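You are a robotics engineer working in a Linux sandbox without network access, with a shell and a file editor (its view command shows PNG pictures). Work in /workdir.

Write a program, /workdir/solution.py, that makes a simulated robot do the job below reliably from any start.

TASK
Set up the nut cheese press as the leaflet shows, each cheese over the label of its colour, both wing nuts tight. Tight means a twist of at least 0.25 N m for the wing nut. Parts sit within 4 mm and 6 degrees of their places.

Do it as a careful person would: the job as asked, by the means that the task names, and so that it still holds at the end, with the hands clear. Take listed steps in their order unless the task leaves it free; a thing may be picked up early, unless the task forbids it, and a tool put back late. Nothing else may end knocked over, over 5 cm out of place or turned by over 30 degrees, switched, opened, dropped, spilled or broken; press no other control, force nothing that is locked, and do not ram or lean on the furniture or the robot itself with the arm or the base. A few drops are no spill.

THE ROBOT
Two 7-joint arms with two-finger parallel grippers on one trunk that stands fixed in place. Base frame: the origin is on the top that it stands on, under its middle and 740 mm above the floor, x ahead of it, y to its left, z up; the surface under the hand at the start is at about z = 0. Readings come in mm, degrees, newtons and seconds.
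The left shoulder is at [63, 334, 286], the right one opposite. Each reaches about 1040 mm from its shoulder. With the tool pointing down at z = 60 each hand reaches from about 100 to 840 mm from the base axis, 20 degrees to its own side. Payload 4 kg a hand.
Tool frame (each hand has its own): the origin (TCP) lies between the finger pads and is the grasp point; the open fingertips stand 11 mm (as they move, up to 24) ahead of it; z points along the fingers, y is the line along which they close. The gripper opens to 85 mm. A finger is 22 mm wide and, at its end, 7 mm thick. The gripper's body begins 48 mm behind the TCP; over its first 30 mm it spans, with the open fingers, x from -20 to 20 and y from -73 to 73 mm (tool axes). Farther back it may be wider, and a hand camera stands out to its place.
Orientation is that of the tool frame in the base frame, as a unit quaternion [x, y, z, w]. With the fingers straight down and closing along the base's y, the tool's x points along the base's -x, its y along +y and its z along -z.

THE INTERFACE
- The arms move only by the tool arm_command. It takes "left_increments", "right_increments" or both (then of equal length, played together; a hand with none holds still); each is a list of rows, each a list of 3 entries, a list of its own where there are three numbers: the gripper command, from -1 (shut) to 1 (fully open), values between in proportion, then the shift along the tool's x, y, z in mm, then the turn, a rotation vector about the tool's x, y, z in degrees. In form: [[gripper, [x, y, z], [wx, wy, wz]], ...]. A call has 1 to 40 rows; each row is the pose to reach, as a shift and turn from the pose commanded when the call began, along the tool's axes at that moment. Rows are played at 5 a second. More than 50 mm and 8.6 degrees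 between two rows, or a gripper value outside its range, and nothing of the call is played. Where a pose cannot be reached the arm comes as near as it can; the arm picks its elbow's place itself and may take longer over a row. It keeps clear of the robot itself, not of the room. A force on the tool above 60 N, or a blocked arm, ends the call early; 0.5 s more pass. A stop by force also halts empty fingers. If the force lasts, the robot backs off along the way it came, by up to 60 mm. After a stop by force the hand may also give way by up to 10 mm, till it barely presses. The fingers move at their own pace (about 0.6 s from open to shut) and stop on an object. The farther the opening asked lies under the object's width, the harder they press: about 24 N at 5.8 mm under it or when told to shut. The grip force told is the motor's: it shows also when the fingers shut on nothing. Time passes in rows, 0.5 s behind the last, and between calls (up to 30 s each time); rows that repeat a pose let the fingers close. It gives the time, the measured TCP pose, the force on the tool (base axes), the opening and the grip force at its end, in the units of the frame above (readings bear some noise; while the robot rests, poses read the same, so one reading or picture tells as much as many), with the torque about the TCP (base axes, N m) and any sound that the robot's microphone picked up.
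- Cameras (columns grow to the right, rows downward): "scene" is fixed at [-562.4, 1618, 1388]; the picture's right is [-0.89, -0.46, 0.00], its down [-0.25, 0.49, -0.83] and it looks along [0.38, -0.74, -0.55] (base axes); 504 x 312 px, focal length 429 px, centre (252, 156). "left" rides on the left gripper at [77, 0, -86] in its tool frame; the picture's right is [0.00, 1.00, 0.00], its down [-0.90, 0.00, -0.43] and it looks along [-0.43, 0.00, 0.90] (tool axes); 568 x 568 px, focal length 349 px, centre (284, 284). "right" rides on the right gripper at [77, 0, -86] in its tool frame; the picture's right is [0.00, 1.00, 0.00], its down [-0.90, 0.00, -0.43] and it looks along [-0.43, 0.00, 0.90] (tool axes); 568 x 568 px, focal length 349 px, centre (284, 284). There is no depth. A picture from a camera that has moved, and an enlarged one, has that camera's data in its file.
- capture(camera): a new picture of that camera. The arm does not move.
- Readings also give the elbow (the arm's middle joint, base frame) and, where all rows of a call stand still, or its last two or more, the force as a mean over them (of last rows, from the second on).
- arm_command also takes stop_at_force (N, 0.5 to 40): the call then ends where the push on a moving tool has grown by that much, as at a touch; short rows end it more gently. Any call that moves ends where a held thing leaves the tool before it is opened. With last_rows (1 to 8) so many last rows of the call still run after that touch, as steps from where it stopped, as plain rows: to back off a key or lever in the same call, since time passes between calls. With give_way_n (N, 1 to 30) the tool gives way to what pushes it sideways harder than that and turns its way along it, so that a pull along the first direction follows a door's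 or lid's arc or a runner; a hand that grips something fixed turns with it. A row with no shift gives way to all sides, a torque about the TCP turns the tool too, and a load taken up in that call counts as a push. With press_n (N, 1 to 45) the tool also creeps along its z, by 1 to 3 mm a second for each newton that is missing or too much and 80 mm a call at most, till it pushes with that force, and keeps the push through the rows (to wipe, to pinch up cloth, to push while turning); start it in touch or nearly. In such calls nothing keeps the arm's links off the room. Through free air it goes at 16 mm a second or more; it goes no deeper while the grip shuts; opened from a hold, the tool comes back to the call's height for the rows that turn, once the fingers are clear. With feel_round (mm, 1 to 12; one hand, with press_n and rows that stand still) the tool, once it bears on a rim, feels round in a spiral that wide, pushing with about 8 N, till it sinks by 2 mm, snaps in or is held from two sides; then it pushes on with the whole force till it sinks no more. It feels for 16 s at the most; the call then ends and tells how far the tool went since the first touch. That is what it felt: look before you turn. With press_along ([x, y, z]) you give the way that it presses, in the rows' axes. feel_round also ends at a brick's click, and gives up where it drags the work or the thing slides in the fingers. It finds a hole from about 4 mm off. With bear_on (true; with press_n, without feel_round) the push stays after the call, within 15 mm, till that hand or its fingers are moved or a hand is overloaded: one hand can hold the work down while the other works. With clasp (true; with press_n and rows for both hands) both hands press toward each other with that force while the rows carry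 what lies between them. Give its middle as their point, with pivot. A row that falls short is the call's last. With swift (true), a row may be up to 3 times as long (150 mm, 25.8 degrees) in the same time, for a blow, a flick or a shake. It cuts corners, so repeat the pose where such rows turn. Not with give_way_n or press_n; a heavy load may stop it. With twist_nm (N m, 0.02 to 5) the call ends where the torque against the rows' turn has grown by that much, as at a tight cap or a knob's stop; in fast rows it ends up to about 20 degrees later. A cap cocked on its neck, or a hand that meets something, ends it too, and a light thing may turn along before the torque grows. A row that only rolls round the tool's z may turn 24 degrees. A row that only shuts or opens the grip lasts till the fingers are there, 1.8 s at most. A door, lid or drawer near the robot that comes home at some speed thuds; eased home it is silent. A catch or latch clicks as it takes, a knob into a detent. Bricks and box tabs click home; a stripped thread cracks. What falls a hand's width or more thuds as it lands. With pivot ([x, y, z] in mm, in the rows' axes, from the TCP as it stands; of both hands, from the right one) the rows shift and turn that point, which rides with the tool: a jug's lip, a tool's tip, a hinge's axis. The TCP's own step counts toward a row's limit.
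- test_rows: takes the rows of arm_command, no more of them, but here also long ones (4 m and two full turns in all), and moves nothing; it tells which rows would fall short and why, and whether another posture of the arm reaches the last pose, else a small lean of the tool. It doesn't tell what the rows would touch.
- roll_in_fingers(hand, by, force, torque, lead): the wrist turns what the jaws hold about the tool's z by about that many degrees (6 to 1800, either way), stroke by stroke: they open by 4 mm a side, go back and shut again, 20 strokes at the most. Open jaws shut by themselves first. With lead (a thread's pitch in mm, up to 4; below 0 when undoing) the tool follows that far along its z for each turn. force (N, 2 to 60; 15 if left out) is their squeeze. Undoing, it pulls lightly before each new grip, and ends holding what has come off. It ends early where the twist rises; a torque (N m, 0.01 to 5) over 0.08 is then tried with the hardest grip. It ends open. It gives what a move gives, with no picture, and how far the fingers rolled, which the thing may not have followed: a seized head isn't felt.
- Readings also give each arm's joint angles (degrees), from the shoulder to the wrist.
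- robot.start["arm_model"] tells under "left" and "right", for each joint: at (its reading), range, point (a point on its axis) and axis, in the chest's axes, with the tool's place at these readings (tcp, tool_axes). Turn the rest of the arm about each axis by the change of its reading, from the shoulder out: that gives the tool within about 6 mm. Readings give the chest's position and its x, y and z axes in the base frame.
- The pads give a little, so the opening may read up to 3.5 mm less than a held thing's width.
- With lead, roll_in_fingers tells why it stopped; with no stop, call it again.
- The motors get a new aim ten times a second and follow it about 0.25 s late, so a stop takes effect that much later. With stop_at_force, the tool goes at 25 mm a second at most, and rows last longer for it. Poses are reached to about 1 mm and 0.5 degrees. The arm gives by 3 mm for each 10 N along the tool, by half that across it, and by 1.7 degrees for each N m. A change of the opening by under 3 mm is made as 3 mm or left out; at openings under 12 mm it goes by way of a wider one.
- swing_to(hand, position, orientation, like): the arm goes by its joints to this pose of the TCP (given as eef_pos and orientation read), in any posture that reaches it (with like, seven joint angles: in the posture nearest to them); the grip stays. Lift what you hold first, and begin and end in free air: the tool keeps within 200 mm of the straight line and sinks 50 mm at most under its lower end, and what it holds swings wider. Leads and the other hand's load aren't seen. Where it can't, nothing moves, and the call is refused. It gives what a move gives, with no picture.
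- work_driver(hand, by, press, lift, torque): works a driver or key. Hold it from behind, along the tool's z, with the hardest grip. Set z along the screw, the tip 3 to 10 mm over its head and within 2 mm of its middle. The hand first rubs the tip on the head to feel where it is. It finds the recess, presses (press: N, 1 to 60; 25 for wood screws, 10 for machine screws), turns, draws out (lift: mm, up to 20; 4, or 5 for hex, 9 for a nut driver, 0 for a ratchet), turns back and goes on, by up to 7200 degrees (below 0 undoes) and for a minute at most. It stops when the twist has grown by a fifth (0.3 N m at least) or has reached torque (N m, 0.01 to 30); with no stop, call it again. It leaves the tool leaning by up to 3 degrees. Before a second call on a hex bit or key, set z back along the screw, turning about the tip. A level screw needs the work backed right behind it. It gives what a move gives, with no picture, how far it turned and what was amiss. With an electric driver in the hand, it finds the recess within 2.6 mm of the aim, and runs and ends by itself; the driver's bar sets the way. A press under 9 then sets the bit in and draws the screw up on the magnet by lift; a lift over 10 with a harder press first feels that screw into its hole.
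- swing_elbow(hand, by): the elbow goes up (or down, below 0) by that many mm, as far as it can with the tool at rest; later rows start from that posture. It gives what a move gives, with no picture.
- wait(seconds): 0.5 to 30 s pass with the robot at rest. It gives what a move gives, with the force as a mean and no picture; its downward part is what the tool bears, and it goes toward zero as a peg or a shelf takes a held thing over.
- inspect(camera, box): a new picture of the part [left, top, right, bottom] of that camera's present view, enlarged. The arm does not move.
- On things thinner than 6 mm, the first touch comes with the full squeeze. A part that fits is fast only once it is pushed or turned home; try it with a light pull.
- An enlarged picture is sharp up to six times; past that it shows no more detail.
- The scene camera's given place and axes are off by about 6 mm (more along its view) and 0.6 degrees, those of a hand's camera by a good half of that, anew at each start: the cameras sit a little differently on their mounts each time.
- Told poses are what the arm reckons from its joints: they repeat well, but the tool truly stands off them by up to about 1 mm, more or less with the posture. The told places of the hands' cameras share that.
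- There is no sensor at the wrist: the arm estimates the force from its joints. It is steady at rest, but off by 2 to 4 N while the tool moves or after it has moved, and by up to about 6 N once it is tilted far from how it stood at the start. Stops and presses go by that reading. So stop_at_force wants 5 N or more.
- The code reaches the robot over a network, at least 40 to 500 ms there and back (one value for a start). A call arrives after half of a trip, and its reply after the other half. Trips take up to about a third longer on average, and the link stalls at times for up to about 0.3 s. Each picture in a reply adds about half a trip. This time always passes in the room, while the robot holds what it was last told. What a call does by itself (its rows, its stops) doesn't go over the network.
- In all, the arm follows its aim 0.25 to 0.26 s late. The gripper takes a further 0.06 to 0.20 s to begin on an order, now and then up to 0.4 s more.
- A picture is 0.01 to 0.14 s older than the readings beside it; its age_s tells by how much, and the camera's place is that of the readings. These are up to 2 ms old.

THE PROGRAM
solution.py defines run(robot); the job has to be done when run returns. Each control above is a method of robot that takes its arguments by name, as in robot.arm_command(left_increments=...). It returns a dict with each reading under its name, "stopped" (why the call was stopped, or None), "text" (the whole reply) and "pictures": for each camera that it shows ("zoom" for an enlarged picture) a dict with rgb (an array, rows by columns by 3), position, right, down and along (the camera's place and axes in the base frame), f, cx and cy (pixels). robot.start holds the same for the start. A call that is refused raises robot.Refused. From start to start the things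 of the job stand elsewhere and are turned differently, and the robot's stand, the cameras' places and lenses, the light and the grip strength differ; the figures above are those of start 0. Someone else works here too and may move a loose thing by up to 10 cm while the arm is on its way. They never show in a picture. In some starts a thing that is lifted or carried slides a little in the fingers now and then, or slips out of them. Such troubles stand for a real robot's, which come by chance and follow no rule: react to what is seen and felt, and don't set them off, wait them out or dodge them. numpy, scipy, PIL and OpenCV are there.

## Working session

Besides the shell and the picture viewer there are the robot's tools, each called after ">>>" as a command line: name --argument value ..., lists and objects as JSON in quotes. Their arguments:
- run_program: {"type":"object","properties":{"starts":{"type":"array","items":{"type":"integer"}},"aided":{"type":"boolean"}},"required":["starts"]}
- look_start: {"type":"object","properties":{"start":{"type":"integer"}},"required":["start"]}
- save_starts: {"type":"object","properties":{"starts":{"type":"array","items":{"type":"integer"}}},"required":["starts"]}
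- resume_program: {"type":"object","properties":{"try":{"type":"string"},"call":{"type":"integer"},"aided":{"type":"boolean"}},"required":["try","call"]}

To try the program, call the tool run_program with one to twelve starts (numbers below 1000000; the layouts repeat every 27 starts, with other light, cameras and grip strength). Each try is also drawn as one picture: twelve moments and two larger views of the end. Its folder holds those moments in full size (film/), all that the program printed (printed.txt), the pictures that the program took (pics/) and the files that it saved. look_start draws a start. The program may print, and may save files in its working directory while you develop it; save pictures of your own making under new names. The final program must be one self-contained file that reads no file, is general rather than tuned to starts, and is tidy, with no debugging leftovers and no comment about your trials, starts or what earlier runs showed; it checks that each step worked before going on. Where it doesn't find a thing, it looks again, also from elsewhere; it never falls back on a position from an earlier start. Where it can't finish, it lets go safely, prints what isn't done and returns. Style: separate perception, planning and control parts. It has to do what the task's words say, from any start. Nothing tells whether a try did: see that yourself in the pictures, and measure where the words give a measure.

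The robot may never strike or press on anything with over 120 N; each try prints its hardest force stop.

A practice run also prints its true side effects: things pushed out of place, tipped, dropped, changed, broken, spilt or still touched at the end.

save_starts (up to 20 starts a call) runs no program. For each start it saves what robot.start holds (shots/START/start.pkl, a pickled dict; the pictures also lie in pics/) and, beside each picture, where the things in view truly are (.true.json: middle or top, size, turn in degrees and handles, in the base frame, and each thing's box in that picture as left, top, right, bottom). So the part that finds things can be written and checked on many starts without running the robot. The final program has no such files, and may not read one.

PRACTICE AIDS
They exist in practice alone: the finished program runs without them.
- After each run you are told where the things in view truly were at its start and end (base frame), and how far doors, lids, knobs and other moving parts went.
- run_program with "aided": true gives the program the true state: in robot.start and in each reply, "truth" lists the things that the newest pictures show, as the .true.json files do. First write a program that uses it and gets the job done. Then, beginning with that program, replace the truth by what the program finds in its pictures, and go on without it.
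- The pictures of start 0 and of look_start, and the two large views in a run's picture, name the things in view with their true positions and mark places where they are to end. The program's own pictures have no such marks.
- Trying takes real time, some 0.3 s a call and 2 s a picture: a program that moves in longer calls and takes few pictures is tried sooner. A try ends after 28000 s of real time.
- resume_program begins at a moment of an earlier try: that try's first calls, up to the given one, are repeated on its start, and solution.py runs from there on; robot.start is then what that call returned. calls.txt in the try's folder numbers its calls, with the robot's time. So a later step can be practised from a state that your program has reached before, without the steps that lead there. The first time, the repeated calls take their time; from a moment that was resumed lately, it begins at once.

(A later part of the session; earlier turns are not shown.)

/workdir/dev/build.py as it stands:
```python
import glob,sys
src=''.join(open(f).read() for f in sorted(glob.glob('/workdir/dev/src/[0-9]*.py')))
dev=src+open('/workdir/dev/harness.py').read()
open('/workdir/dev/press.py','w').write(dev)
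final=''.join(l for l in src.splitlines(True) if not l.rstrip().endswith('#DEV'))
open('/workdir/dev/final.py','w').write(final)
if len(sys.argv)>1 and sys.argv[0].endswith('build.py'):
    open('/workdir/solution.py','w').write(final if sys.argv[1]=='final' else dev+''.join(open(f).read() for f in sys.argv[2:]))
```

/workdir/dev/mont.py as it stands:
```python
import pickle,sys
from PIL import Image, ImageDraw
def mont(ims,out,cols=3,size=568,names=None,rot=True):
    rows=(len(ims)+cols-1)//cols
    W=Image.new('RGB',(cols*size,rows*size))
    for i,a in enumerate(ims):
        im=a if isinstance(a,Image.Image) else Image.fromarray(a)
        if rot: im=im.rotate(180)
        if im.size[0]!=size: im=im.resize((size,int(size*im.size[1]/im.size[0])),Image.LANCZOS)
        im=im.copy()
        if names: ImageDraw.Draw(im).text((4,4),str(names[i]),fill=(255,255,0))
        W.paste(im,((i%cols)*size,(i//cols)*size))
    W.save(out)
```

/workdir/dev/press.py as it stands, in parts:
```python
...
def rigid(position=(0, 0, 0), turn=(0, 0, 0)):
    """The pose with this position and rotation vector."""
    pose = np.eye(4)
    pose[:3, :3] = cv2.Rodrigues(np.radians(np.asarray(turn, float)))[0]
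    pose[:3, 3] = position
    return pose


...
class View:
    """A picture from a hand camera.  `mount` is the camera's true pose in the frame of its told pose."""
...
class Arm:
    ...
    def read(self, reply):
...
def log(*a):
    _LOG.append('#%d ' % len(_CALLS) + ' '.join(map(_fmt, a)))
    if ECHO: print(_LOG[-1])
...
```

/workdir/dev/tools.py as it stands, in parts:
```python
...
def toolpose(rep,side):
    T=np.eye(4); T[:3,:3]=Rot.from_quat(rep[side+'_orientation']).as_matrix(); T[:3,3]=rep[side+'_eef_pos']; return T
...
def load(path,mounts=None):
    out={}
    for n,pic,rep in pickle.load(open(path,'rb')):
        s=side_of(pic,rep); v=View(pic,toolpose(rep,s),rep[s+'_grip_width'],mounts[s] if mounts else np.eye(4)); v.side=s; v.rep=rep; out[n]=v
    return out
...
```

```bash
cd /workdir && grep -v "^#[0-9]* *find\|mount\|tray" runs/009_start3/log.txt | cut -c1-230 | sed -n '10,175p'
```

```text
#18    r t=34.9 n=13 [ 339.6 -319.9  134.8  200.1    0.1    0. ] e [-0.4  0.1 -0.2] [0.1 0.  0.1] w 85.20 0.10 F [-0.9  1.3  1.7] Tz 0.22 sw -0 q7 20 
#19 labels [[-0.13  0.39] [ 0.04  0.16] [ 0.45  0.35]] ([0.47 0.65] [-0.13  0.46] [0.03 0.13])
#19 ===== drip pan
#19 grasp drip pan 1.30 [454.38 278.19  29.63 270.1    6.     0.01]
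#20    l t=44.7 n=5 [454.8 278.6 136.8 270.2   6.    0.3] e [ 0.42  0.41 -0.11] [-0.   0.3  0.1] w 85.20 0.10 F [ 0.4 -0.5  0.2] Tz 0.09 sw -25 q7 -75 
#21 elbow -0.33
#22 follow drip pan 0.82 [454.77 279.89   4.  ] [0.4  0.18 0.  ]
#23    l t=48.4 n=2 [455.  278.2  55.5 270.    5.9   0.2] e [ 0.54 -0.06  0.06] [-0.1  0.3 -0.2] w 85.20 0.10 F [-1.  -0.4  0.1] Tz 0.10 sw -1 q7 -106 
#24    l t=50.2 n=6 [454.5 278.7  29.3 270.    5.9   0.2] e [ 0.26  0.27 -0.27] [-0.1  0.3 -0.2] w 85.20 0.10 F [-0.6 -1.9 -0.1] Tz 0.03 sw -1 q7 -107 stop_at_force
#25    l t=52.0 n=1 [454.8 278.8  29.6 270.1   6.    0. ] e [0.56 0.37 0.03] [-0.   0.  -0.1] w 76.00 27.80 F [ 0.3  0.3 -0.6] Tz 0.14 sw -1 q7 -108 
#26    l t=56.4 n=18 [345.  -22.2  60.9 270.1   6.    0. ] e [-0.28 -0.22  0.1 ] [ 0.   0.  -0.1] w 76.00 27.60 F [-1.  -1.2 -1.5] Tz 0.07 sw 3 q7 -150 
#27 held drip pan 0.70 [0.2  0.23 0.53] [0.04 0.27 0.  ]
#27 follow slab 0.90 [344.74 -20.44   0.  ] [-0.54  0.45  0.  ]
#28    l t=57.9 n=1 [344.9 -21.7  52.9 270.1   6.    0. ] e [-0.35 -0.18 -0.27] [ 0.   0.  -0.2] w 76.00 28.00 F [-1.2 -2.4 -1.9] Tz 0.14 sw 3 q7 -150 
#28 entry [ 0.07 -0.04 -8.83] 0.06
#29    l t=59.3 n=4 [345.4 -21.2  44.6 270.1   6.    0. ] e [0.08 0.36 2.27] [ 0.   0.  -0.2] w 76.00 28.10 F [-1.5 -0.2  4.3] Tz 0.24 sw 3 q7 -150 stop_at_force
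#29 seat drip pan [-0.43 -0.54 -0.53] [-1.5 -0.2  4.3]
#30    l t=61.3 n=4 [345.4 -21.5  98.2 270.1   5.9   0.1] e [ 0.  -0.3 -1.4] [-0.1  0.1 -0.2] w 85.20 0.10 F [-1.  -1.4 -0.2] Tz 0.05 sw 3 q7 -148 
#31 check drip pan 0.78 [ 0.67  0.26 -0.03] 0.62
#31 ===== drain plate
#31 grasp drain plate 23.84 [364.78 194.6   34.97 240.    -0.     0.  ]
#32    l t=64.7 n=9 [365.2 194.   93.9 240.   -0.1  -0.1] e [ 0.42 -0.6  -1.07] [-0.1 -0.1  0. ] w 56.40 0.00 F [ 0.5 -2.8 -0.3] Tz -0.03 sw 6 q7 -93 
#33 follow drain plate 0.75 [364.56 194.41   4.  ] [-0.22 -0.19  0.  ]
#34    l t=65.8 n=1 [364.5 194.6  60.9 240.1   0.1  -0.1] e [ 0.37 -0.41 -1.14] [ 0.1 -0.1  0.1] w 56.40 0.10 F [-0.8 -1.4 -0.5] Tz 0.06 sw 6 q7 -94 
#35    l t=67.6 n=6 [364.  194.8  35.7 240.    0.1  -0.1] e [-0.19 -0.01 -0.41] [ 0.1 -0.1  0. ] w 56.40 0.00 F [-1.5 -1.9  0.2] Tz 0.15 sw 5 q7 -95 stop_at_force
#36    l t=69.4 n=1 [364.4 194.5  35.4 240.    0.   -0.3] e [ 0.21 -0.31 -0.71] [ 0.  -0.3  0. ] w 44.40 27.60 F [-0.3 -0.5  1.3] Tz 0.01 sw 5 q7 -95 
#37    l t=74.7 n=22 [344.7 -86.3  69.1 135.2  -0.3   0.1] e [-0.3  -0.42 -0.9 ] [-0.1  0.1  0.1] w 43.20 24.80 F [-1.2 -1.1  0.5] Tz -0.03 sw 26 q7 -36 
#38 elbow 4.46
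#39 held drain plate 0.61 [-0.32  0.35 -0.35] [-1.55  0.82 -0.01]
#39 follow drip pan 0.70 [344.76 -20.4   19.  ] [0.02 0.04 0.  ]
#40    l t=78.9 n=1 [345.9 -85.3  63.1 135.3  -0.2   0.2] e [-0.27  0.4  -1.05] [0.1 0.1 0.2] w 43.20 24.30 F [-1.2 -2.2 -0.4] Tz 0.14 sw 4 q7 -14 
#40 entry [-0.39 -0.8  -8.05] 15.58
#41    l t=80.3 n=4 [345.6 -86.6  55.4 135.2  -0.2   0.1] e [-0.18 -0.1   1.29] [0.  0.  0.1] w 43.20 24.70 F [-0.3  0.5  3.4] Tz 0.11 sw 4 q7 -14 stop_at_force
#41 seat drain plate [-0.15  0.52 -0.35] [-0.3  0.5  3.4]
#42    l t=82.3 n=4 [345.5 -86.3 108.7 135.2  -0.3   0.1] e [-0.1  0.3 -1.7] [-0.1  0.1  0.1] w 49.90 0.10 F [ 0.5 -1.8 -1.3] Tz 0.19 sw 5 q7 -14 
#43 check drain plate 0.72 [-0.27 -0.74  1.11] 2.55
#43 ===== drain plate
#43 grasp drain plate 1.38 [364.68 279.57  34.97 150.     0.     0.  ]
#44    l t=86.2 n=13 [364.7 279.1  94.8 149.7  -0.1  -0.1] e [ 0.02 -0.47 -0.17] [-0.1 -0.1 -0.3] w 55.90 0.00 F [ 0.1 -0.6 -2.4] Tz 0.09 sw 2 q7 19 
#45 follow drain plate 0.79 [364.71 280.29   4.  ] [0.03 0.72 0.  ]
#46    l t=87.4 n=1 [364.9 281.2  60.8 150.3  -0.1  -0.1] e [ 0.2   0.44 -0.34] [-0.1 -0.1  0.1] w 55.90 0.00 F [-0.5 -1.9  0.7] Tz 0.19 sw 2 q7 19 
#47    l t=89.2 n=6 [365.3 279.2  35.1 150.3  -0.1  -0.2] e [ 0.79 -0.65 -0.21] [-0.1 -0.2  0.1] w 55.90 0.10 F [ 0.8 -1.2 -1. ] Tz 0.03 sw 2 q7 18 stop_at_force
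#48    l t=91.1 n=1 [365.2 279.3  35.1 150.3  -0.1  -0.2] e [ 0.69 -0.55 -0.21] [-0.1 -0.2  0.1] w 44.40 27.80 F [ 0.7 -1.  -1.1] Tz 0.02 sw 2 q7 18 
#49    l t=94.9 n=15 [344.8 -20.8  69.8 150.8  -0.3  -0.3] e [-0.75  0.06  0.1 ] [-0.3 -0.1 -0.4] w 44.40 28.20 F [-1.1 -0.8 -0.5] Tz 0.11 sw 1 q7 -21 
#50 held drain plate 0.69 [-0.19  0.14  0.19] [0.89 1.73 0.  ]
#50 follow drip pan 0.66 [345.27 -20.18  19.  ] [0.51 0.23 0.  ]
#51    l t=97.1 n=1 [347.5 -21.   62.1 150.9  -0.3  -0.3] e [ 0.53 -0.29 -0.32] [-0.3 -0.1 -0.3] w 44.40 27.80 F [-0.8 -1.  -0.7] Tz 0.02 sw 1 q7 -21 
#51 entry [-1.28  0.35 -7.88] -89.99
#52    l t=98.5 n=4 [345.8 -20.8  53.9 150.9  -0.2  -0.3] e [ 0.11 -0.44  1.37] [-0.1 -0.1 -0.3] w 44.40 27.90 F [-2.  -0.4  5.3] Tz 0.15 sw 1 q7 -21 stop_at_force
#52 seat drain plate [0.41 0.09 0.32] [-2.  -0.4  5.3]
#53    l t=100.5 n=4 [345.6 -20.1 107.5 151.4  -0.2  -0.2] e [-0.2  0.7 -1.4] [-0.1  0.   0.2] w 50.40 0.10 F [-1.3  0.  -1.8] Tz 0.06 sw 1 q7 -21 
#54 check drain plate 0.78 [ 0.18 -0.51  0.06] 0.50
#54 ===== drain plate
#54 grasp drain plate 23.25 [364.36 364.65  34.97 150.     0.     0.  ]
#55    l t=104.6 n=14 [365.2 364.5  94.2 150.2  -0.1   0.1] e [ 0.84 -0.15 -0.77] [-0.1  0.1  0.2] w 56.40 0.10 F [ 0.  -2.  -0.4] Tz 0.10 sw 0 q7 39 
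#56 follow drain plate 0.82 [364.92 364.99   4.  ] [0.55 0.34 0.  ]
#57    l t=105.7 n=1 [364.6 364.3  61.7 149.7  -0.1   0.3] e [ 0.52 -0.83 -0.04] [-0.1  0.3 -0.1] w 55.90 0.00 F [-0.9 -2.5 -0.2] Tz 0.03 sw 0 q7 40 
#58    l t=107.5 n=6 [365.  365.9  34.8 149.7  -0.1   0.1] e [ 0.6   0.08 -0.21] [-0.1  0.1 -0.1] w 55.90 0.20 F [-1.  -1.2 -0.4] Tz 0.07 sw 0 q7 40 stop_at_force
#59    l t=109.0 n=1 [365.3 365.7  35.2 149.7  -0.1   0.1] e [ 0.9  -0.12  0.19] [-0.1  0.1 -0.1] w 44.40 27.80 F [-0.8 -0.7 -0.2] Tz 0.15 sw 0 q7 40 
#60    l t=114.3 n=22 [344.6  45.5  69.9  45.3   0.2   0.1] e [-0.04  0.2   0.1 ] [ 0.1  0.  -0.1] w 44.40 27.20 F [-0.9 -0.6  0.8] Tz 0.16 sw 14 q7 70 
#61 held drain plate 0.65 [-0.74  0.96 -0.18] [ 0.35  0.57 -0.  ]
#61 follow drip pan 0.74 [345.22 -20.15  19.  ] [-0.05  0.02  0.  ]
#62    l t=115.9 n=1 [344.2  44.2  63.2  45.3   0.2   0.2] e [ 0.22 -0.42  0.31] [ 0.   0.2 -0.1] w 44.40 27.70 F [ 0.5 -1.4 -0.1] Tz 0.22 sw 13 q7 69 
#62 entry [-0.2   0.64 -8.51] 14.66
#63    l t=117.3 n=4 [344.4  45.   54.2  45.3   0.2   0.1] e [ 0.63 -0.26  1.82] [ 0.1  0.  -0.1] w 44.40 27.60 F [ 0.  -1.7  1.7] Tz 0.25 sw 13 q7 69 stop_at_force
#63 seat drain plate [-0.46 -0.18  0.49] [ 0.  -1.7  1.7]
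#64    l t=119.0 n=4 [343.5  44.7 108.   45.3   0.1  -0.1] e [-0.9 -0.3 -1.2] [-0.  -0.1 -0.1] w 49.90 0.00 F [-0.8 -0.5  0.1] Tz 0.16 sw 14 q7 72 
#65 check drain plate 0.68 [-0.19  0.17  0.91] 2.63
#65 ===== mould
#65 grasp mould 0.30 [277.67 194.34  50.65  60.     0.    -0.  ]
#66    l t=123.0 n=9 [278.2 195.3 109.8  59.7  -0.1   0.1] e [ 0.53  0.96 -0.85] [-0.1  0.1 -0.3] w 66.00 0.10 F [-2.3 -1.6 -2.4] Tz 0.13 sw 8 q7 75 
#67 follow mould 0.89 [277.88 194.91   4.  ] [0.21 0.57 0.  ]
#68    l t=124.1 n=1 [278.  193.9  76.6  60.3  -0.    0.3] e [ 0.12 -1.01 -0.05] [-0.   0.3  0. ] w 66.00 0.10 F [-0.6 -1.8  0.4] Tz 0.12 sw 8 q7 68 
#69    l t=125.9 n=6 [278.3 195.6  50.6  60.3  -0.1   0.1] e [ 0.54 -0.32 -0.09] [-0.1  0.1  0. ] w 66.00 0.10 F [-0.2 -2.7  0.1] Tz 0.20 sw 7 q7 65 stop_at_force
#70    l t=127.7 n=1 [278.3 195.5  50.8  60.2   0.1   0.1] e [ 0.54 -0.42  0.11] [ 0.1  0.1 -0.1] w 52.80 27.60 F [ 0.4 -2.3  0.2] Tz 0.07 sw 7 q7 65 
#71    l t=131.8 n=16 [345.9 -85.9  95.9  60.3   0.1   0.2] e [ 0.05 -0.85 -0.2 ] [ 0.   0.2 -0.1] w 51.60 25.00 F [-0.8 -1.8  0.8] Tz 0.19 sw 17 q7 48 
#72 held mould 0.79 [ 0.46 -0.17 -0.07] [ 0.17 -0.12 -0.  ]
#72 follow drain plate 0.66 [345.9  -87.29  23.3 ] [ 0.44 -1.64  0.  ]
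#73    l t=133.2 n=1 [346.1 -86.4  89.6  60.2   0.1   0.2] e [ 0.19 -0.7   0.23] [ 0.   0.2 -0.2] w 51.10 24.90 F [-1.  -2.2 -0.3] Tz 0.01 sw 17 q7 48 
#73 entry [ -0.14  -0.15 -11.43] -89.78
#74    l t=134.9 n=5 [345.8 -87.   83.9  60.2   0.1   0.1] e [ 0.02 -1.15  7.96] [ 0.   0.  -0.2] w 51.10 24.40 F [-1.8 -1.9 -0.2] Tz 0.09 sw 17 q7 47 stop_at_force stopped in row 5 (left hand): the force on the tool changed by as
#74 seat mould [ 0.03  0.48 -5.73] [-1.8 -1.9 -0.2]
#75    l t=135.9 n=1 [346.2 -85.4  96.2  60.3  -0.    0.3] e [0.27 0.98 0.03] [ 0.1  0.1 -0.1] w 51.10 25.30 F [-0.5 -2.8  0.3] Tz 0.04 sw 17 q7 48 
#76 held mould 0.54 [-0.1  -0.19 -1.4 ] [ 1.81 -1.06 -0.  ]
#76 follow drain plate 0.66 [346.03 -87.54  23.3 ] [ 0.13 -0.25  0.  ]
#77    l t=137.6 n=1 [345.9 -87.4  90.4  60.2   0.1   0.2] e [-0.05  0.06 -0.14] [ 0.2  0.  -0.2] w 51.10 24.90 F [-1.5 -2.9 -0.4] Tz 0.17 sw 18 q7 48 
#77 entry [  0.29   0.79 -10.83] -89.76
#78    l t=139.4 n=5 [346.4 -85.9  83.9  60.2   0.1   0.1] e [0.16 0.78 6.19] [ 0.2 -0.1 -0.2] w 51.10 24.60 F [-0.6 -1.4  1.1] Tz 0.08 sw 17 q7 48 stop_at_force stopped in row 5 (left hand): the force on the tool changed by as mu
#78 seat mould [-0.34 -0.68 -4.33] [-0.6 -1.4  1.1]
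#79    l t=156.6 n=2 [347.8 -87.9  83.7  59.6   0.2   0.3] e [ 1.4 -2.  -0.2] [ 0.3  0.1 -0.8] w 51.10 25.00 F [-3.1  2.1  8.2] Tz 0.14 sw 18 q7 48 press_n press_along feel_round the left tool went since the first touch: [1.3, -1.
#79 felt 4.13
#80    l t=157.6 n=1 [347.  -85.3  93.5  60.4  -1.8   1.2] e [-0.04 -0.39 -4.  ] [ 0.1 -0.   0. ] w 51.10 25.00 F [-2.2 -0.9 -1.2] Tz 0.03 sw 19 q7 49 
#81 elbow 14.77
#82 held mould 0.82 [ 0.09  0.25 -4.61] [-1.76  1.14  0.  ]
#82 follow drain plate 0.72 [346.35 -88.19  23.3 ] [ 0.32 -0.65  0.  ]
#83    l t=159.9 n=1 [347.2 -85.6  95.1  60.4  -1.9   1.3] e [-0.   -0.13  0.69] [-0.  0.  0.] w 51.10 24.30 F [-0.8 -1.  -1.1] Tz 0.02 sw 15 q7 53 
#83 entry [  0.1   -0.17 -10.99] 89.98
#84    l t=161.5 n=5 [347.9 -86.3  84.6  60.4  -1.6   1.2] e [ 0.59 -0.66  3.19] [ 0.3 -0.   0. ] w 51.10 24.40 F [-1.5 -1.5  4.5] Tz 0.21 sw 15 q7 53 stop_at_force
#84 seat mould [-0.67  0.24 -0.48] [-1.5 -1.5  4.5]
#85    l t=163.5 n=4 [347.5 -85.6 137.3  60.4  -1.6   1.2] e [-0.4  0.7 -2.3] [ 0.3 -0.   0. ] w 60.80 0.10 F [-0.4 -1.5 -0.6] Tz 0.03 sw 15 q7 54 
#86 check mould 0.83 [ 0.49 -0.23  0.05] 0.52
#86 ===== mould
#86 grasp mould 2.41 [280.46 282.49  52.48  45.    -8.49   8.49]
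#87    l t=167.8 n=13 [281.1 281.8 112.3  44.7  -8.6   8.5] e [ 0.64 -0.69 -0.18] [-0.1 -0.  -0.3] w 66.80 0.10 F [-0.5  0.4 -1.3] Tz 0.18 sw 11 q7 130 
#88 follow mould 0.91 [278.29 279.89   4.  ] [0.87 0.43 0.  ]
#89    l t=169.1 n=1 [281.3 283.5  78.5  45.3  -8.6   8.5] e [ 0.61 -0.11 -0.16] [-0.1 -0.  -0. ] w 66.80 0.10 F [-1.  -0.9 -0.5] Tz 0.06 sw 13 q7 127 
#90    l t=170.9 n=6 [281.4 282.8  52.4  45.3  -8.6   8.4] e [ 0.69 -0.23 -0.25] [-0.1 -0.1 -0. ] w 66.80 0.10 F [-0.4 -1.6  0.3] Tz 0.13 sw 13 q7 125 stop_at_force
#91    l t=172.7 n=1 [281.4 282.8  52.5  45.3  -8.6   8.4] e [ 0.69 -0.23 -0.15] [-0.1 -0.1 -0. ] w 53.20 27.70 F [-0.8 -1.8  0.3] Tz 0.13 sw 13 q7 125 
#92    l t=176.6 n=15 [348.9 -19.3  97.8  60.2 -10.5   5.9] e [ 0.74 -0.33  0.  ] [ 0.   0.  -0.3] w 53.20 27.80 F [-1.2 -2.3  0.1] Tz 0.20 sw 17 q7 70 
#93 held mould 0.78 [ 0.31 -0.19 -0.81] [ 0.13 -0.08 -0.01]
#93 follow drain plate 0.66 [345.82 -21.34  23.3 ] [-0.28  1.35  0.  ]
#94    l t=177.9 n=1 [346.9 -17.3  91.3  60.2 -10.4   5.9] e [ 0.07 -0.11 -0.31] [ 0.1  0.1 -0.3] w 53.20 27.70 F [-0.2 -2.  -1.2] Tz 0.16 sw 17 q7 70 
#94 entry [  0.72  -0.31 -10.68] 75.28
#95    l t=179.5 n=5 [348.  -18.   79.4  60.2 -10.4   5.9] e [ 0.45 -0.5   0.47] [ 0.1  0.1 -0.3] w 53.20 28.00 F [-1.2 -1.1  2.5] Tz 0.18 sw 17 q7 69 stop_at_force
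#95 seat mould [-0.38  0.39  1.22] [-1.2 -1.1  2.5]
#96    l t=181.1 n=4 [347.8 -18.  133.   60.2 -10.4   5.9] e [ 0.25 -0.5  -0.93] [ 0.1  0.1 -0.3] w 60.00 0.20 F [-1.2 -0.9 -1.4] Tz 0.11 sw 16 q7 70 
#97 check mould 0.79 [-0.78 -0.3   0.31] 1.59
#97 ===== mould
#97 grasp mould 3.59 [280.29 361.48  52.48 135.     8.49   8.49]
#98    l t=184.8 n=12 [280.7 361.1 112.6 134.9   8.6   8.4] e [ 0.41 -0.38  0.12] [ 0.1 -0.1 -0.1] w 66.00 0.00 F [-1.7 -1.7  0.5] Tz 0.05 sw 1 q7 32 
#99 follow mould 0.90 [278.11 364.92   4.  ] [0.85 0.4  0.  ]
#100    l t=186.1 n=1 [281.1 361.9  77.6 134.8   8.5   8.5] e [ 0.37 -0.37 -0.76] [-0.   0.1 -0.2] w 66.00 0.00 F [ 0.1 -1.2  0.3] Tz -0.06 sw -1 q7 31 
#101    l t=187.9 n=6 [281.6 361.8  52.9 134.8   8.5   8.3] e [ 0.83 -0.46 -0.35] [ 0.  -0.2 -0.3] w 66.00 0.00 F [-0.4 -0.8  0. ] Tz 0.11 sw -2 q7 30 stop_at_force
#102    l t=189.4 n=1 [281.6 361.8  53.1 134.8   8.5   8.3] e [ 0.83 -0.46 -0.15] [ 0.  -0.2 -0.3] w 53.20 28.00 F [-0.5 -0.5  0.2] Tz 0.14 sw -1 q7 30 
#103    l t=193.6 n=17 [348.2  40.3  97.9 120.   10.3   5.7] e [ 0.34  0.23 -0.5 ] [-0.  -0.1 -0. ] w 53.20 27.60 F [-0.8 -1.   0.1] Tz 0.12 sw 9 q7 3 
#104 held mould 0.78 [0.13 0.37 0.26] [ 0.16  0.13 -0.  ]
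#104 follow drain plate 0.58 [345.82  44.33  23.3 ] [0.24 0.18 0.  ]
#105    l t=195.0 n=1 [348.3  39.6  90.8 120.   10.2   5.8] e [ 0.86 -0.13 -0.85] [-0.1 -0.  -0. ] w 53.20 27.20 F [-1.4 -1.8 -0.4] Tz 0.16 sw 9 q7 2 
#105 entry [ -0.46   0.44 -10.65] -74.98
#106    l t=196.6 n=5 [347.9  39.8  79.7 120.   10.2   5.9] e [ 0.92 -0.37  0.7 ] [-0.2  0.1  0. ] w 53.20 28.00 F [-0.7 -0.4  5.6] Tz -0.01 sw 9 q7 2 stop_at_force
#106 seat mould [0.07 0.28 0.45] [-0.7 -0.4  5.6]
#107    l t=198.2 n=4 [347.4  39.5 133.6 120.1  10.1   5.8] e [ 0.42 -0.67 -0.4 ] [-0.2  0.   0.1] w 60.00 0.00 F [-1.8 -1.3 -1.7] Tz -0.02 sw 9 q7 4 
#108 check mould 0.82 [-0.43 -0.44 -0.34] 0.12
#109    l t=202.4 n=12 [421.4 328.7 229.4 119.9  -0.    0.2] e [ 1.4 -1.3 -0.6] [-0.   0.2 -0.1] w 60.00 0.00 F [ 0.  -0.8 -1. ] Tz -0.01 sw 2 q7 59 
#109 ===== cheese
#109 grasp cheese 1.40 [ 271.4  -246.3    39.96  210.     -3.      5.2 ]
#110    r t=204.4 n=5 [ 270.8 -245.9   99.6  209.9   -3.     5. ] e [-0.6   0.4  -0.36] [-0.  -0.2 -0.1] w 58.00 0.00 F [0.2 0.4 2.4] Tz 0.20 sw -2 q7 4 
#111 follow cheese 0.73 [ 269.27 -247.5     4.  ] [-0.1  -0.02  0.  ]
#112    r t=205.6 n=1 [ 271.8 -247.    66.3  209.9   -2.9    5. ] e [-0.11 -0.27 -0.02] [ 0.1 -0.2 -0.1] w 58.00 0.00 F [ 0.  -1.   0.4] Tz 0.20 sw -2 q7 3 
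#113    r t=207.4 n=6 [ 271.6 -246.3   40.4  209.9   -2.9    4.9] e [ 0.19 -0.25  0.42] [ 0.1 -0.3 -0.1] w 58.00 0.00 F [-0.5 -0.6  1.8] Tz 0.14 sw -2 q7 2 stop_at_force
#114    r t=208.4 n=1 [ 271.6 -246.2   40.4  209.9   -3.     4.9] e [ 0.19 -0.15  0.42] [ 0.  -0.3 -0.1] w 42.80 1.50 F [-0.8 -0.5  1.8] Tz 0.14 sw -2 q7 2 
#115    r t=211.8 n=12 [347.2 -85.1 127.8 225.1  -3.8   4.1] e [-0.95 -0.36  0.1 ] [ 0.3  0.2 -0.1] w 42.80 1.50 F [ 0.7 -0.1  2. ] Tz 0.17 sw -7 q7 -3 
#116 held cheese 0.62 [ 0.14 -1.   -0.55] [ 0.13 -0.27  0.  ]
#116 follow mould 0.65 [347.72 -87.77  31.3 ] [ 1.42 -1.1   0.  ]
#117    r t=213.5 n=1 [349.5 -85.  121.3 225.1  -3.9   4.2] e [-0.73 -0.23  0.14] [ 0.3  0.3 -0.1] w 42.80 1.20 F [-0.1 -0.1  2.3] Tz 0.23 sw -7 q7 -3 
#117 entry [ -0.15  -0.1  -47.05] 75.05
#118    r t=215.3 n=6 [349.9 -85.2 105.6 225.1  -3.8   4.1] e [-0.18 -0.33  0.49] [ 0.3  0.2 -0.1] w 42.80 1.00 F [-0.3  0.8  2.2] Tz 0.21 sw -7 q7 -3 stop_at_force
#118 seat cheese [ -0.62   0.07 -31.34] [-0.3  0.8  2.2]
#119    r t=216.9 n=4 [349.4 -85.3 161.3 225.1  -3.9   4. ] e [-0.68 -0.43  1.19] [ 0.3  0.  -0. ] w 50.90 0.10 F [ 0.6  0.3 -0.1] Tz 0.12 sw -7 q7 -2 
#120 check cheese 0.67 [ 0.69  0.09 -1.23] 2.30
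#120 ===== cheese
#120 grasp cheese 2.11 [ 268.22 -414.77   40.73  210.     -6.     10.39]
#121    r t=221.5 n=14 [ 268.1 -414.4   99.1  210.1   -6.    10.5] e [-0.12  0.37 -1.63] [-0.   0.1  0.1] w 58.80 0.10 F [ 0.6 -0.4  2.8] Tz 0.15 sw 1 q7 34 
#122 follow cheese 0.82 [ 264.63 -417.29    4.  ] [ 0.45 -0.19  0.  ]
#123    r t=222.7 n=1 [ 269.4 -415.2   66.7  210.1   -6.    10.4] e [ 0.73 -0.24 -0.03] [0.  0.  0.2] w 58.80 0.00 F [0.5 0.4 2.3] Tz 0.25 sw 3 q7 34 
#124    r t=224.6 n=6 [ 268.1 -414.6   40.6  210.1   -6.    10.4] e [ 0.16  0.11 -0.16] [0.  0.  0.2] w 58.80 0.10 F [ 1.7 -0.8  2.7] Tz 0.21 sw 3 q7 33 stop_at_force
#125    r t=225.6 n=1 [ 268.1 -414.6   40.7  210.1   -6.    10.4] e [ 0.16  0.11 -0.06] [0.  0.  0.2] w 43.20 3.90 F [ 1.9 -1.   2.6] Tz 0.20 sw 3 q7 33 
#126    r t=229.6 n=16 [351.2 -20.  129.2 209.9  -6.   10.4] e [-0.04  0.08  1.2 ] [-0.  -0.  -0.4] w 43.20 3.70 F [-2.1 -0.3  2.5] Tz 0.19 sw -6 q7 -17 
#127 held cheese 0.66 [ 0.5  -0.44 -0.75] [ 0.32 -0.51 -0.  ]
#127 follow mould 0.71 [346.7  -21.99  31.3 ] [-0.78  0.28  0.  ]
#128    r t=231.1 n=1 [349.5 -19.4 121.7 210.1  -6.1  10.4] e [-0.49  0.06  1.15] [-0.1 -0.  -0.2] w 43.20 4.10 F [-0.1  0.   2.2] Tz 0.13 sw -6 q7 -17 
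#128 entry [  0.44   0.1  -46.95] -89.79
#129    r t=233.0 n=6 [350.6 -19.8 105.4 210.1  -6.1  10.4] e [ 0.17 -0.43  0.79] [-0.1 -0.  -0.2] w 43.20 3.70 F [-0.4  0.3  3.7] Tz 0.27 sw -6 q7 -17 stop_at_force
#129 seat cheese [ -0.66   0.5  -30.65] [-0.4  0.3  3.7]
#130    r t=234.6 n=4 [350.6 -19.7 161.3 210.5  -6.   10.3] e [ 0.17 -0.33  1.69] [ 0.1 -0.1  0.2] w 49.90 0.10 F [-0.5 -0.8  1. ] Tz 0.12 sw -6 q7 -17 
#131 check cheese 0.75 [ 0.79 -0.76 -0.69] 1.60
```

```bash
cd /workdir && grep -v "^#[0-9]* *find\|mount\|tray" runs/009_start3/log.txt | cut -c1-210 | sed -n '190,290p' | grep -v "elbow" | head -60; echo; grep -B6 -A6 "left the tool" runs/009_start9/log.txt runs/009_start15/log.txt | cut -c1-260; cat runs/009_start9/printed.txt
```

```text
#141    r t=251.8 n=4 [345.4  48.9 162.6 270.2 -11.4  -0.1] e [-0.45  0.33  0.17] [ 0.3  0.1 -0. ] w 50.40 0.00 F [ 0.5  0.4 -0.6] Tz 0.07 sw -13 q7 21 
#142 check cheese 0.75 [ 1.14  0.97 -0.84] 1.63
#142 ===== plunger
#142 grasp plunger 0.31 [ 346.98 -249.65   50.73  255.     -0.      0.  ]
#143    r t=256.0 n=12 [ 346.8 -248.9  109.6  255.     0.3   -0. ] e [-0.18  0.75 -1.13] [ 0.3 -0.   0. ] w 36.40 0.00 F [0.1 0.3 2.7] Tz 0.12 sw -4 q7 54 
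#144 follow plunger 0.77 [ 347.04 -249.79    4.  ] [ 0.07 -0.14  0.  ]
#145    r t=257.2 n=1 [ 346.6 -250.2   76.7  255.     0.2   -0. ] e [-0.44 -0.41 -0.03] [ 0.2 -0.   0.1] w 36.40 0.00 F [0.9 0.6 3.6] Tz 0.17 sw -4 q7 53 
#146    r t=259.1 n=6 [ 347.6 -250.1   50.6  255.     0.2   -0. ] e [ 0.11 -0.72 -0.17] [ 0.2 -0.   0.1] w 36.40 0.10 F [1.  1.1 2.9] Tz 0.25 sw -4 q7 52 stop_at_force
#147    r t=260.3 n=1 [ 348.1 -249.7   50.8  255.     0.2   -0. ] e [ 0.61 -0.32  0.03] [ 0.2 -0.   0.1] w 21.60 27.80 F [0.5 0.7 1.9] Tz 0.14 sw -4 q7 52 
#148    r t=263.7 n=13 [346.3 -87.  138.6 255.    0.2  -0. ] e [-0.01 -0.45  0.5 ] [ 0.  -0.  -0.2] w 21.60 27.90 F [-1.6 -1.   0.8] Tz 0.20 sw -8 q7 26 
#149 held plunger 0.55 [ 0.82  1.66 -1.72] [ 2.5  -0.75 -0.  ]
#149 follow mould 0.72 [347.42 -87.5   31.3 ] [ 1.21 -0.61  0.  ]
#150    r t=265.4 n=1 [348.  -87.9 140.9 255.   -2.2   0.5] e [ 0.67 -1.2   1.06] [ 0.1 -0.3 -0.2] w 21.60 27.80 F [-0.7  0.7  0.2] Tz 0.09 sw -8 q7 24 
#151 held plunger 0.58 [-0.26 -1.15 -2.76] [ 1.06 -0.22 -0.  ]
#151 follow mould 0.69 [347.44 -87.57  31.3 ] [ 0.02 -0.07  0.  ]
#152    r t=267.2 n=1 [346.9 -85.1 134.8 255.   -2.2   0.5] e [-0.46  0.63 -0.8 ] [ 0.1 -0.3 -0.2] w 21.60 28.10 F [-0.6 -0.6  2.3] Tz 0.28 sw -8 q7 24 
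#152 entry [  0.46  -0.63 -22.2 ] -89.78
#153    r t=269.6 n=9 [347.3 -86.  111.6 255.   -2.2   0.5] e [-0.53  0.35  0.2 ] [ 0.1 -0.3 -0.2] w 21.60 27.70 F [ 0.6 -0.2  5.3] Tz 0.17 sw -8 q7 23 stop_at_force
#153 seat plunger [0.06 0.27 1.  ] [ 0.6 -0.2  5.3]
#154    r t=271.3 n=4 [346.9 -86.1 165.8 255.   -2.1   0.3] e [-0.93  0.25 -0.6 ] [ 0.3 -0.5 -0.2] w 32.40 0.10 F [-0.7  0.9 -0.3] Tz -0.09 sw -8 q7 25 
#155 check plunger 0.72 [ 0.25 -0.1  -0.99] 0.43
#155 ===== plunger
#155 grasp plunger 0.01 [ 344.42 -334.62   50.73  255.     -0.      0.  ]
#156    r t=275.2 n=12 [ 343.3 -334.1  109.7  255.     0.1    0.1] e [-1.12  0.52 -1.03] [0.1 0.1 0. ] w 36.40 0.00 F [ 0.1 -0.9  2.1] Tz 0.14 sw -2 q7 75 
#157 follow plunger 0.78 [ 344.68 -334.56    4.  ] [0.26 0.06 0.  ]
#158    r t=276.4 n=1 [ 345.2 -334.2   76.6  255.     0.1    0.1] e [ 0.52  0.36 -0.13] [0.1 0.1 0.1] w 36.40 0.00 F [-0.5 -0.1  1.6] Tz 0.14 sw -2 q7 74 
#159    r t=278.2 n=6 [ 344.9 -335.    50.4  255.     0.1    0.1] e [ 0.73 -0.08 -0.47] [0.1 0.1 0.1] w 36.40 0.10 F [-1.6 -0.5  1.5] Tz 0.17 sw -2 q7 74 stop_at_force
#160    r t=279.4 n=1 [ 344.8 -335.    50.6  255.     0.1    0.1] e [ 0.63 -0.08 -0.27] [0.1 0.1 0.1] w 21.60 27.60 F [-1.7 -0.6  2.2] Tz 0.16 sw -2 q7 74 
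#161    r t=283.2 n=15 [347.6 -23.1 138.2 255.    0.1   0.1] e [ 0.47 -0.64  0.3 ] [ 0.   0.  -0.2] w 21.60 27.80 F [-0.8  1.   1.7] Tz 0.11 sw -8 q7 21 
#162 held plunger 0.43 [ 1.01  3.37 -0.97] [ 0.24 -0.06 -0.  ]
#162 follow mould 0.72 [346.32 -21.79  31.3 ] [-0.87  0.28  0.  ]
#163    r t=284.9 n=1 [345.3 -24.3 132.2 255.2   0.1   0.1] e [0.53 0.61 0.63] [ 0.  -0.  -0.1] w 21.60 28.10 F [0.2 1.3 1.7] Tz 0.25 sw -8 q7 21 
#163 entry [ -0.05  -1.25 -23.33] -89.94
#164    r t=287.1 n=9 [345.  -25.4 116.5 255.    0.1   0.1] e [ 0.27  0.76 10.27] [ 0.   0.  -0.2] w 21.60 27.50 F [-0.4  0.9  2.8] Tz 0.11 sw -8 q7 20 stop_at_force stopped in row 8 (right hand): the force on 
#164 seat plunger [ 0.24 -0.15 -7.63] [-0.4  0.9  2.8]
#165    r t=288.1 n=1 [345.6 -26.3 139.  255.    0.1   0.1] e [ 0.29 -0.94  0.12] [ 0.2 -0.1 -0.2] w 21.60 27.80 F [0.3 0.9 0.9] Tz -0.03 sw -8 q7 21 
#166 held plunger 0.50 [ 0.18 -0.95 -1.78] [-0.31  0.09  0.  ]
#166 follow mould 0.67 [346.63 -21.99  31.3 ] [ 0.31 -0.2   0.  ]
#167    r t=289.9 n=1 [344.8 -24.5 133.9 255.    0.1   0.1] e [-0.29 -0.63  0.37] [ 0.2 -0.1 -0.2] w 21.60 28.40 F [-0.2 -0.3  2.7] Tz 0.08 sw -8 q7 20 
#167 entry [  0.58  -0.32 -23.25] -89.78
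#168    r t=292.3 n=9 [345.7 -25.1 116.5 255.2   0.1   0.1] e [ 0.03 -0.91  8.22] [ 0.2 -0.1 -0.1] w 21.60 28.00 F [-0.2 -1.5  3.1] Tz 0.20 sw -8 q7 20 stop_at_force stopped in row 9 (right hand): the force on 
#168 seat plunger [-0.31  0.28 -5.85] [-0.2 -1.5  3.1]
#169    r t=309.5 n=2 [349.1 -25.  115.9 254.4   0.3  -0. ] e [ 3.4  0.1 -0.6] [ 0.5 -0.2 -0.9] w 21.60 27.40 F [-1.8  2.4  7.6] Tz 0.17 sw -8 q7 19 press_n press_along feel_round the right tool went since the 
#169 felt 5.27
#170    r t=310.5 n=1 [344.3 -27.3 137.5 255.5   0.4  -0.1] e [-1.07 -2.42 -3.14] [ 0.2 -0.2  0.2] w 21.60 27.50 F [1.8 1.6 0.3] Tz -0.05 sw -8 q7 20 
#171 held plunger 0.53 [ 0.07 -0.45 -0.92] [ 0.46 -0.07 -0.  ]
#171 follow mould 0.67 [346.43 -22.86  31.3 ] [-0.2  -0.87  0.  ]
#172    r t=312.3 n=1 [345.1 -25.3 134.8 255.3   0.3  -0. ] e [0.15 0.21 0.25] [ 0.2 -0.1  0. ] w 21.60 28.20 F [ 0.8 -0.1  2.6] Tz 0.12 sw -8 q7 20 
#172 entry [ -0.08  -0.14 -23.24] 89.97
#173    r t=314.8 n=9 [345.4 -24.9 116.2 255.3   0.3  -0. ] e [0.53 0.76 6.89] [ 0.2 -0.1  0. ] w 21.60 27.70 F [1.4 1.1 4. ] Tz 0.22 sw -8 q7 20 stop_at_force stopped in row 9 (right hand): the force on the to
#173 seat plunger [-0.38 -0.54 -4.64] [1.4 1.1 4. ]
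#174    r t=332.0 n=2 [348.5 -24.9 116.  254.2   0.8  -0.1] e [ 3.1  0.  -0.2] [ 0.6 -0.1 -1.1] w 21.60 26.90 F [-3.4  1.4  9. ] Tz -0.01 sw -8 q7 19 press_n press_along feel_round the right tool went since the
#174 felt 4.47
#174 real 948 s

runs/009_start9/log.txt-#90 grasp mould 3.62 [259.09 356.38  52.48 165.     3.11  11.59]
runs/009_start9/log.txt-#91    l t=158.6 n=13 [259.3 357.1 112.5 165.    3.2  11.6] e [0.21 0.72 0.02] [ 0.  0. -0.] w 65.50 0.20 F [1.9 0.5 1.4] Tz 0.00 sw -2 q7 17 
runs/009_start9/log.txt-#92 follow mould 0.87 [255.75 357.36   4.  ] [ 0.81 -0.13  0.  ]
runs/009_start9/log.txt-#93    l t=159.6 n=1 [259.3 356.   77.5 165.    3.3  11.6] e [-0.39  0.47 -0.96] [ 0.2  0.  -0.1] w 65.50 0.20 F [-0.3 -0.4 -0.9] Tz 0.02 sw -2 q7 17 
runs/009_start9/log.txt-#94    l t=161.4 n=6 [260.4 356.   53.2 164.9   3.3  11.5] e [ 0.11  0.22 -0.25] [ 0.1 -0.1 -0.2] w 65.50 0.10 F [-0.9  0.1 -0.5] Tz 0.09 sw -3 q7 18 stop_at_force
runs/009_start9/log.txt-#95    l t=163.1 n=1 [260.2 356.   53.2 164.9   3.3  11.5] e [-0.09  0.22 -0.25] [ 0.1 -0.1 -0.2] w 52.10 34.60 F [-0.5  0.  -0.4] Tz 0.08 sw -3 q7 18 
runs/009_start9/log.txt:#96    l t=165.2 n=17 [264.2 280.5 149.2 156.3   4.7  10.5] e [-89.4  234.35  50.7 ] [-0.4 -0.3 36.8] w 0.00 18.50 F [ 0.7 -0.1 -1.4] Tz 0.01 sw 1 q7 7  stopped in row 7 (left hand): the held thing left the tool; the commanded pose is n
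runs/009_start9/log.txt-#96 real 392 s
--
runs/009_start15/log.txt-#34 grasp drain plate 23.84 [365.24 195.13  34.97 240.    -0.     0.  ]
runs/009_start15/log.txt-#35    l t=88.7 n=9 [367.6 194.8  96.4 239.5   0.3   0.2] e [ 2.36 -0.33  1.43] [ 0.3  0.2 -0.5] w 56.40 0.00 F [-1.5  1.  -1.5] Tz 0.31 sw -5 q7 -72 
runs/009_start15/log.txt-#36 follow drain plate 0.75 [365.25 195.3    4.  ] [0.02 0.17 0.  ]
runs/009_start15/log.txt-#37    l t=90.4 n=1 [365.3 195.4  61.2 240.    0.7   0.1] e [0.05 0.1  0.23] [ 0.7  0.1 -0.5] w 56.40 0.10 F [ 0.7 -0.3 -1.9] Tz 0.16 sw -5 q7 -71 
runs/009_start15/log.txt-#38    l t=92.5 n=6 [365.3 195.5  34.6 240.    0.7   0.1] e [ 0.09  0.3  -0.14] [ 0.7  0.1 -0.5] w 56.40 0.00 F [-0.1 -0.3  1.2] Tz 0.37 sw -5 q7 -69 stop_at_force
runs/009_start15/log.txt-#39    l t=94.2 n=1 [365.1 195.   34.7 240.    0.3   0. ] e [-0.11 -0.2  -0.04] [ 0.3  0.  -0.5] w 44.50 41.60 F [ 0.4 -0.5 -0.2] Tz 0.19 sw -4 q7 -69 
runs/009_start15/log.txt:#40    l t=99.0 n=22 [347.7 -74.5 148.6 138.3   0.3  -0.2] e [ 2.69 12.75 79.3 ] [0.3 0.  3.3] w 0.00 31.80 F [-1.   1.1  0.4] Tz 0.17 sw 8 q7 -19  stopped in row 19 (left hand): the held thing left the tool; the commanded pose is now 
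runs/009_start15/log.txt-#40 real 230 s
Not done: stopped in row 7 (left hand): the held thing left the tool; the commanded pose is now the measured one
```

```bash
cd /workdir && cat >> dev/tools.py <<'EOF'
import re
class Run:
    """A recorded try: views by call number."""
    def __init__(s,name):
        s.dir='/workdir/runs/'+name; s.start,s.calls=pickle.load(open(s.dir+'/calls.pkl','rb')); s.log=open(s.dir+'/log.txt').read().split('\n')
        s.mounts={}
        for side,l in zip(('left','right'),[l for l in s.log if ' mount ' in l]):
            a=re.findall(r'\[([^\]]*)\]',l); s.mounts[side]=rigid(*[np.array(x.split(),float) for x in a[:2]])
    def state(s,n):
        for k in range(n-1,-1,-1):
            if 'left_eef_pos' in s.calls[k][2]: return s.calls[k][2]
        return s.start
    def view(s,n):
        name,kw,r=s.calls[n-1]; side=kw['camera']; p=dict(r['pictures'][side]); p['rgb']=cv2.imdecode(p['rgb'],1); st=s.state(n)
        v=View(p,toolpose(st,side),st[side+'_grip_width'],s.mounts.get(side,np.eye(4))); v.side=side; v.truth=r.get('truth'); return v
    def looks(s): return [k+1 for k,c in enumerate(s.calls) if c[0]=='capture']
EOF
cat > /tmp/a1.py <<'EOF'
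import sys; sys.path.insert(0,'/workdir/dev')
from tools import *
R=Run('009_start3')
print(R.calls[38][0], R.calls[38][2].keys())
for n in (39,43,54,65,72,76,82,86,149,151,155,162):
    v=R.view(n)
    print(n,v.hand.pose[:3,3])
    for t in v.truth:
        if np.hypot(*(np.array(t['centre'][:2])-v.hand.pose[:2,3]))<25: print('    ',{k:t[k] for k in t if k not in('box','handles')})
EOF
python /tmp/a1.py; grep -h -A4 "follow mould 0.[0-3]" runs/009_*/log.txt | cut -c1-200
```

```text
capture dict_keys(['stopped', 'text', 'taken', 'truth', 'pictures'])
39 [344.3 -86.2  69.2]
     {'name': 'drain plate', 'centre': [345.0, -86.0, 44.0], 'size': [54.0, 54.0, 14.0], 'yaw': 169.0, 'tilt': 0, 'foot_top_z': [37.0, 51.0]}
43 [345.5 -86.3 108.7]
     {'name': 'drain plate', 'centre': [346.0, -87.0, 30.0], 'size': [54.0, 54.0, 14.0], 'yaw': 169.0, 'tilt': 0, 'foot_top_z': [23.0, 37.0]}
54 [345.6 -20.1 107.5]
     {'name': 'press slab', 'centre': [345.0, -20.0, 78.0], 'size': [260.0, 104.0, 156.0], 'yaw': -90.0, 'tilt': 0, 'foot_top_z': [0.0, 156.0]}
     {'name': 'drip pan', 'centre': [345.0, -20.0, 28.0], 'size': [206.0, 76.0, 18.0], 'yaw': -90.0, 'tilt': 0, 'foot_top_z': [19.0, 37.0]}
     {'name': 'drain plate', 'centre': [345.0, -20.0, 30.0], 'size': [54.0, 54.0, 14.0], 'yaw': -89.0, 'tilt': 0, 'foot_top_z': [23.0, 37.0]}
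65 [343.5  44.7 108. ]
     {'name': 'drain plate', 'centre': [345.0, 45.0, 30.0], 'size': [54.0, 54.0, 14.0], 'yaw': 166.0, 'tilt': 0, 'foot_top_z': [23.0, 37.0]}
72 [345.9 -85.9  95.9]
     {'name': 'drain plate', 'centre': [346.0, -87.0, 30.0], 'size': [54.0, 54.0, 14.0], 'yaw': 169.0, 'tilt': 0, 'foot_top_z': [23.0, 37.0]}
     {'name': 'cheese mould', 'centre': [346.0, -87.0, 73.0], 'size': [54.0, 51.0, 48.0], 'yaw': -85.0, 'tilt': 0, 'foot_top_z': [49.0, 97.0]}
76 [346.2 -85.4  96.2]
     {'name': 'drain plate', 'centre': [346.0, -87.0, 30.0], 'size': [54.0, 54.0, 14.0], 'yaw': 169.0, 'tilt': 0, 'foot_top_z': [23.0, 37.0]}
     {'name': 'cheese mould', 'centre': [346.0, -86.0, 67.0], 'size': [54.0, 51.0, 48.0], 'yaw': -84.0, 'tilt': 0, 'foot_top_z': [43.0, 92.0]}
82 [347.1 -85.6  94.2]
     {'name': 'drain plate', 'centre': [346.0, -88.0, 30.0], 'size': [54.0, 54.0, 14.0], 'yaw': -175.0, 'tilt': 0, 'foot_top_z': [23.0, 37.0]}
     {'name': 'cheese mould', 'centre': [346.0, -87.0, 65.0], 'size': [54.0, 51.0, 48.0], 'yaw': -84.0, 'tilt': 2, 'foot_top_z': [40.0, 91.0]}
86 [347.5 -85.6 137.3]
     {'name': 'drain plate', 'centre': [346.0, -88.0, 30.0], 'size': [54.0, 54.0, 14.0], 'yaw': -176.0, 'tilt': 0, 'foot_top_z': [23.0, 37.0]}
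     {'name': 'cheese mould', 'centre': [347.0, -87.0, 55.0], 'size': [54.0, 51.0, 48.0], 'yaw': -84.0, 'tilt': 0, 'foot_top_z': [31.0, 79.0]}
149 [346.3 -87.  138.6]
     {'name': 'press plunger', 'centre': [346.0, -87.0, 108.0], 'size': [45.0, 45.0, 40.0], 'yaw': -93.0, 'tilt': 0, 'foot_top_z': [88.0, 128.0]}
     {'name': 'drain plate', 'centre': [346.0, -88.0, 30.0], 'size': [54.0, 54.0, 14.0], 'yaw': -176.0, 'tilt': 0, 'foot_top_z': [23.0, 37.0]}
     {'name': 'cheese mould', 'centre': [347.0, -87.0, 55.0], 'size': [54.0, 51.0, 48.0], 'yaw': -84.0, 'tilt': 0, 'foot_top_z': [31.0, 79.0]}
     {'name': 'herb nut cheese', 'centre': [348.0, -88.0, 49.0], 'size': [44.0, 44.0, 24.0], 'yaw': -78.0, 'tilt': 0, 'foot_top_z': [37.0, 61.0]}
151 [348.  -87.9 140.9]
     {'name': 'press plunger', 'centre': [348.0, -89.0, 110.0], 'size': [45.0, 45.0, 40.0], 'yaw': -93.0, 'tilt': 2, 'foot_top_z': [89.0, 131.0]}
     {'name': 'drain plate', 'centre': [346.0, -88.0, 30.0], 'size': [54.0, 54.0, 14.0], 'yaw': -176.0, 'tilt': 0, 'foot_top_z': [23.0, 37.0]}
     {'name': 'cheese mould', 'centre': [347.0, -87.0, 55.0], 'size': [54.0, 51.0, 48.0], 'yaw': -84.0, 'tilt': 0, 'foot_top_z': [31.0, 79.0]}
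     {'name': 'herb nut cheese', 'centre': [348.0, -88.0, 49.0], 'size': [44.0, 44.0, 24.0], 'yaw': -78.0, 'tilt': 0, 'foot_top_z': [37.0, 61.0]}
155 [346.9 -86.1 165.8]
     {'name': 'press plunger', 'centre': [347.0, -87.0, 81.0], 'size': [45.0, 45.0, 40.0], 'yaw': -93.0, 'tilt': 0, 'foot_top_z': [61.0, 101.0]}
     {'name': 'drain plate', 'centre': [346.0, -88.0, 30.0], 'size': [54.0, 54.0, 14.0], 'yaw': -176.0, 'tilt': 0, 'foot_top_z': [23.0, 37.0]}
     {'name': 'cheese mould', 'centre': [347.0, -87.0, 55.0], 'size': [54.0, 51.0, 48.0], 'yaw': -84.0, 'tilt': 0, 'foot_top_z': [31.0, 79.0]}
     {'name': 'herb nut cheese', 'centre': [348.0, -87.0, 49.0], 'size': [44.0, 44.0, 24.0], 'yaw': -78.0, 'tilt': 0, 'foot_top_z': [37.0, 61.0]}
162 [347.6 -23.1 138.2]
     {'name': 'press slab', 'centre': [345.0, -20.0, 78.0], 'size': [260.0, 104.0, 156.0], 'yaw': -90.0, 'tilt': 0, 'foot_top_z': [0.0, 156.0]}
     {'name': 'drip pan', 'centre': [346.0, -21.0, 28.0], 'size': [206.0, 76.0, 18.0], 'yaw': -90.0, 'tilt': 0, 'foot_top_z': [19.0, 37.0]}
     {'name': 'drain plate', 'centre': [346.0, -21.0, 30.0], 'size': [54.0, 54.0, 14.0], 'yaw': -89.0, 'tilt': 0, 'foot_top_z': [23.0, 37.0]}
     {'name': 'cheese mould', 'centre': [346.0, -22.0, 55.0], 'size': [54.0, 51.0, 48.0], 'yaw': -75.0, 'tilt': 0, 'foot_top_z': [31.0, 79.0]}
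     {'name': 'plain nut cheese', 'centre': [347.0, -22.0, 49.0], 'size': [44.0, 44.0, 24.0], 'yaw': -94.0, 'tilt': 0, 'foot_top_z': [37.0, 61.0]}
     {'name': 'press plunger', 'centre': [348.0, -22.0, 103.0], 'size': [45.0, 45.0, 40.0], 'yaw': -94.0, 'tilt': 1, 'foot_top_z': [82.0, 123.0]}
#64 follow mould 0.13 [256.32 185.33   4.  ] [-0.65 -2.19  0.  ]
#65    l t=117.3 n=4 [279.4 199.8 170.5 210.   -0.1   0.2] e [ 0.78 -0.22  0.5 ] [-0.1  0.2  0. ] w 85.20 0.10 F [ 0.9 -0.1 -0.2] Tz 0.02 sw 1 q7 -59 
#67    l t=121.5 n=17 [257.5 162.5 169.9  90.    0.1  -0.1] e [ 0.53 -0.02 -0.1 ] [ 0.1 -0.1  0. ] w 85.20 0.10 F [-1.  -0.7 -0.9] Tz -0.02 sw 3 q7 48 
#68 find mould 0.80 [332.45 211.08   4.  ] [0. 0. 0.]
#68 grasp mould 0.31 [332.45 211.08  50.65  75.     0.    -0.  ]
```

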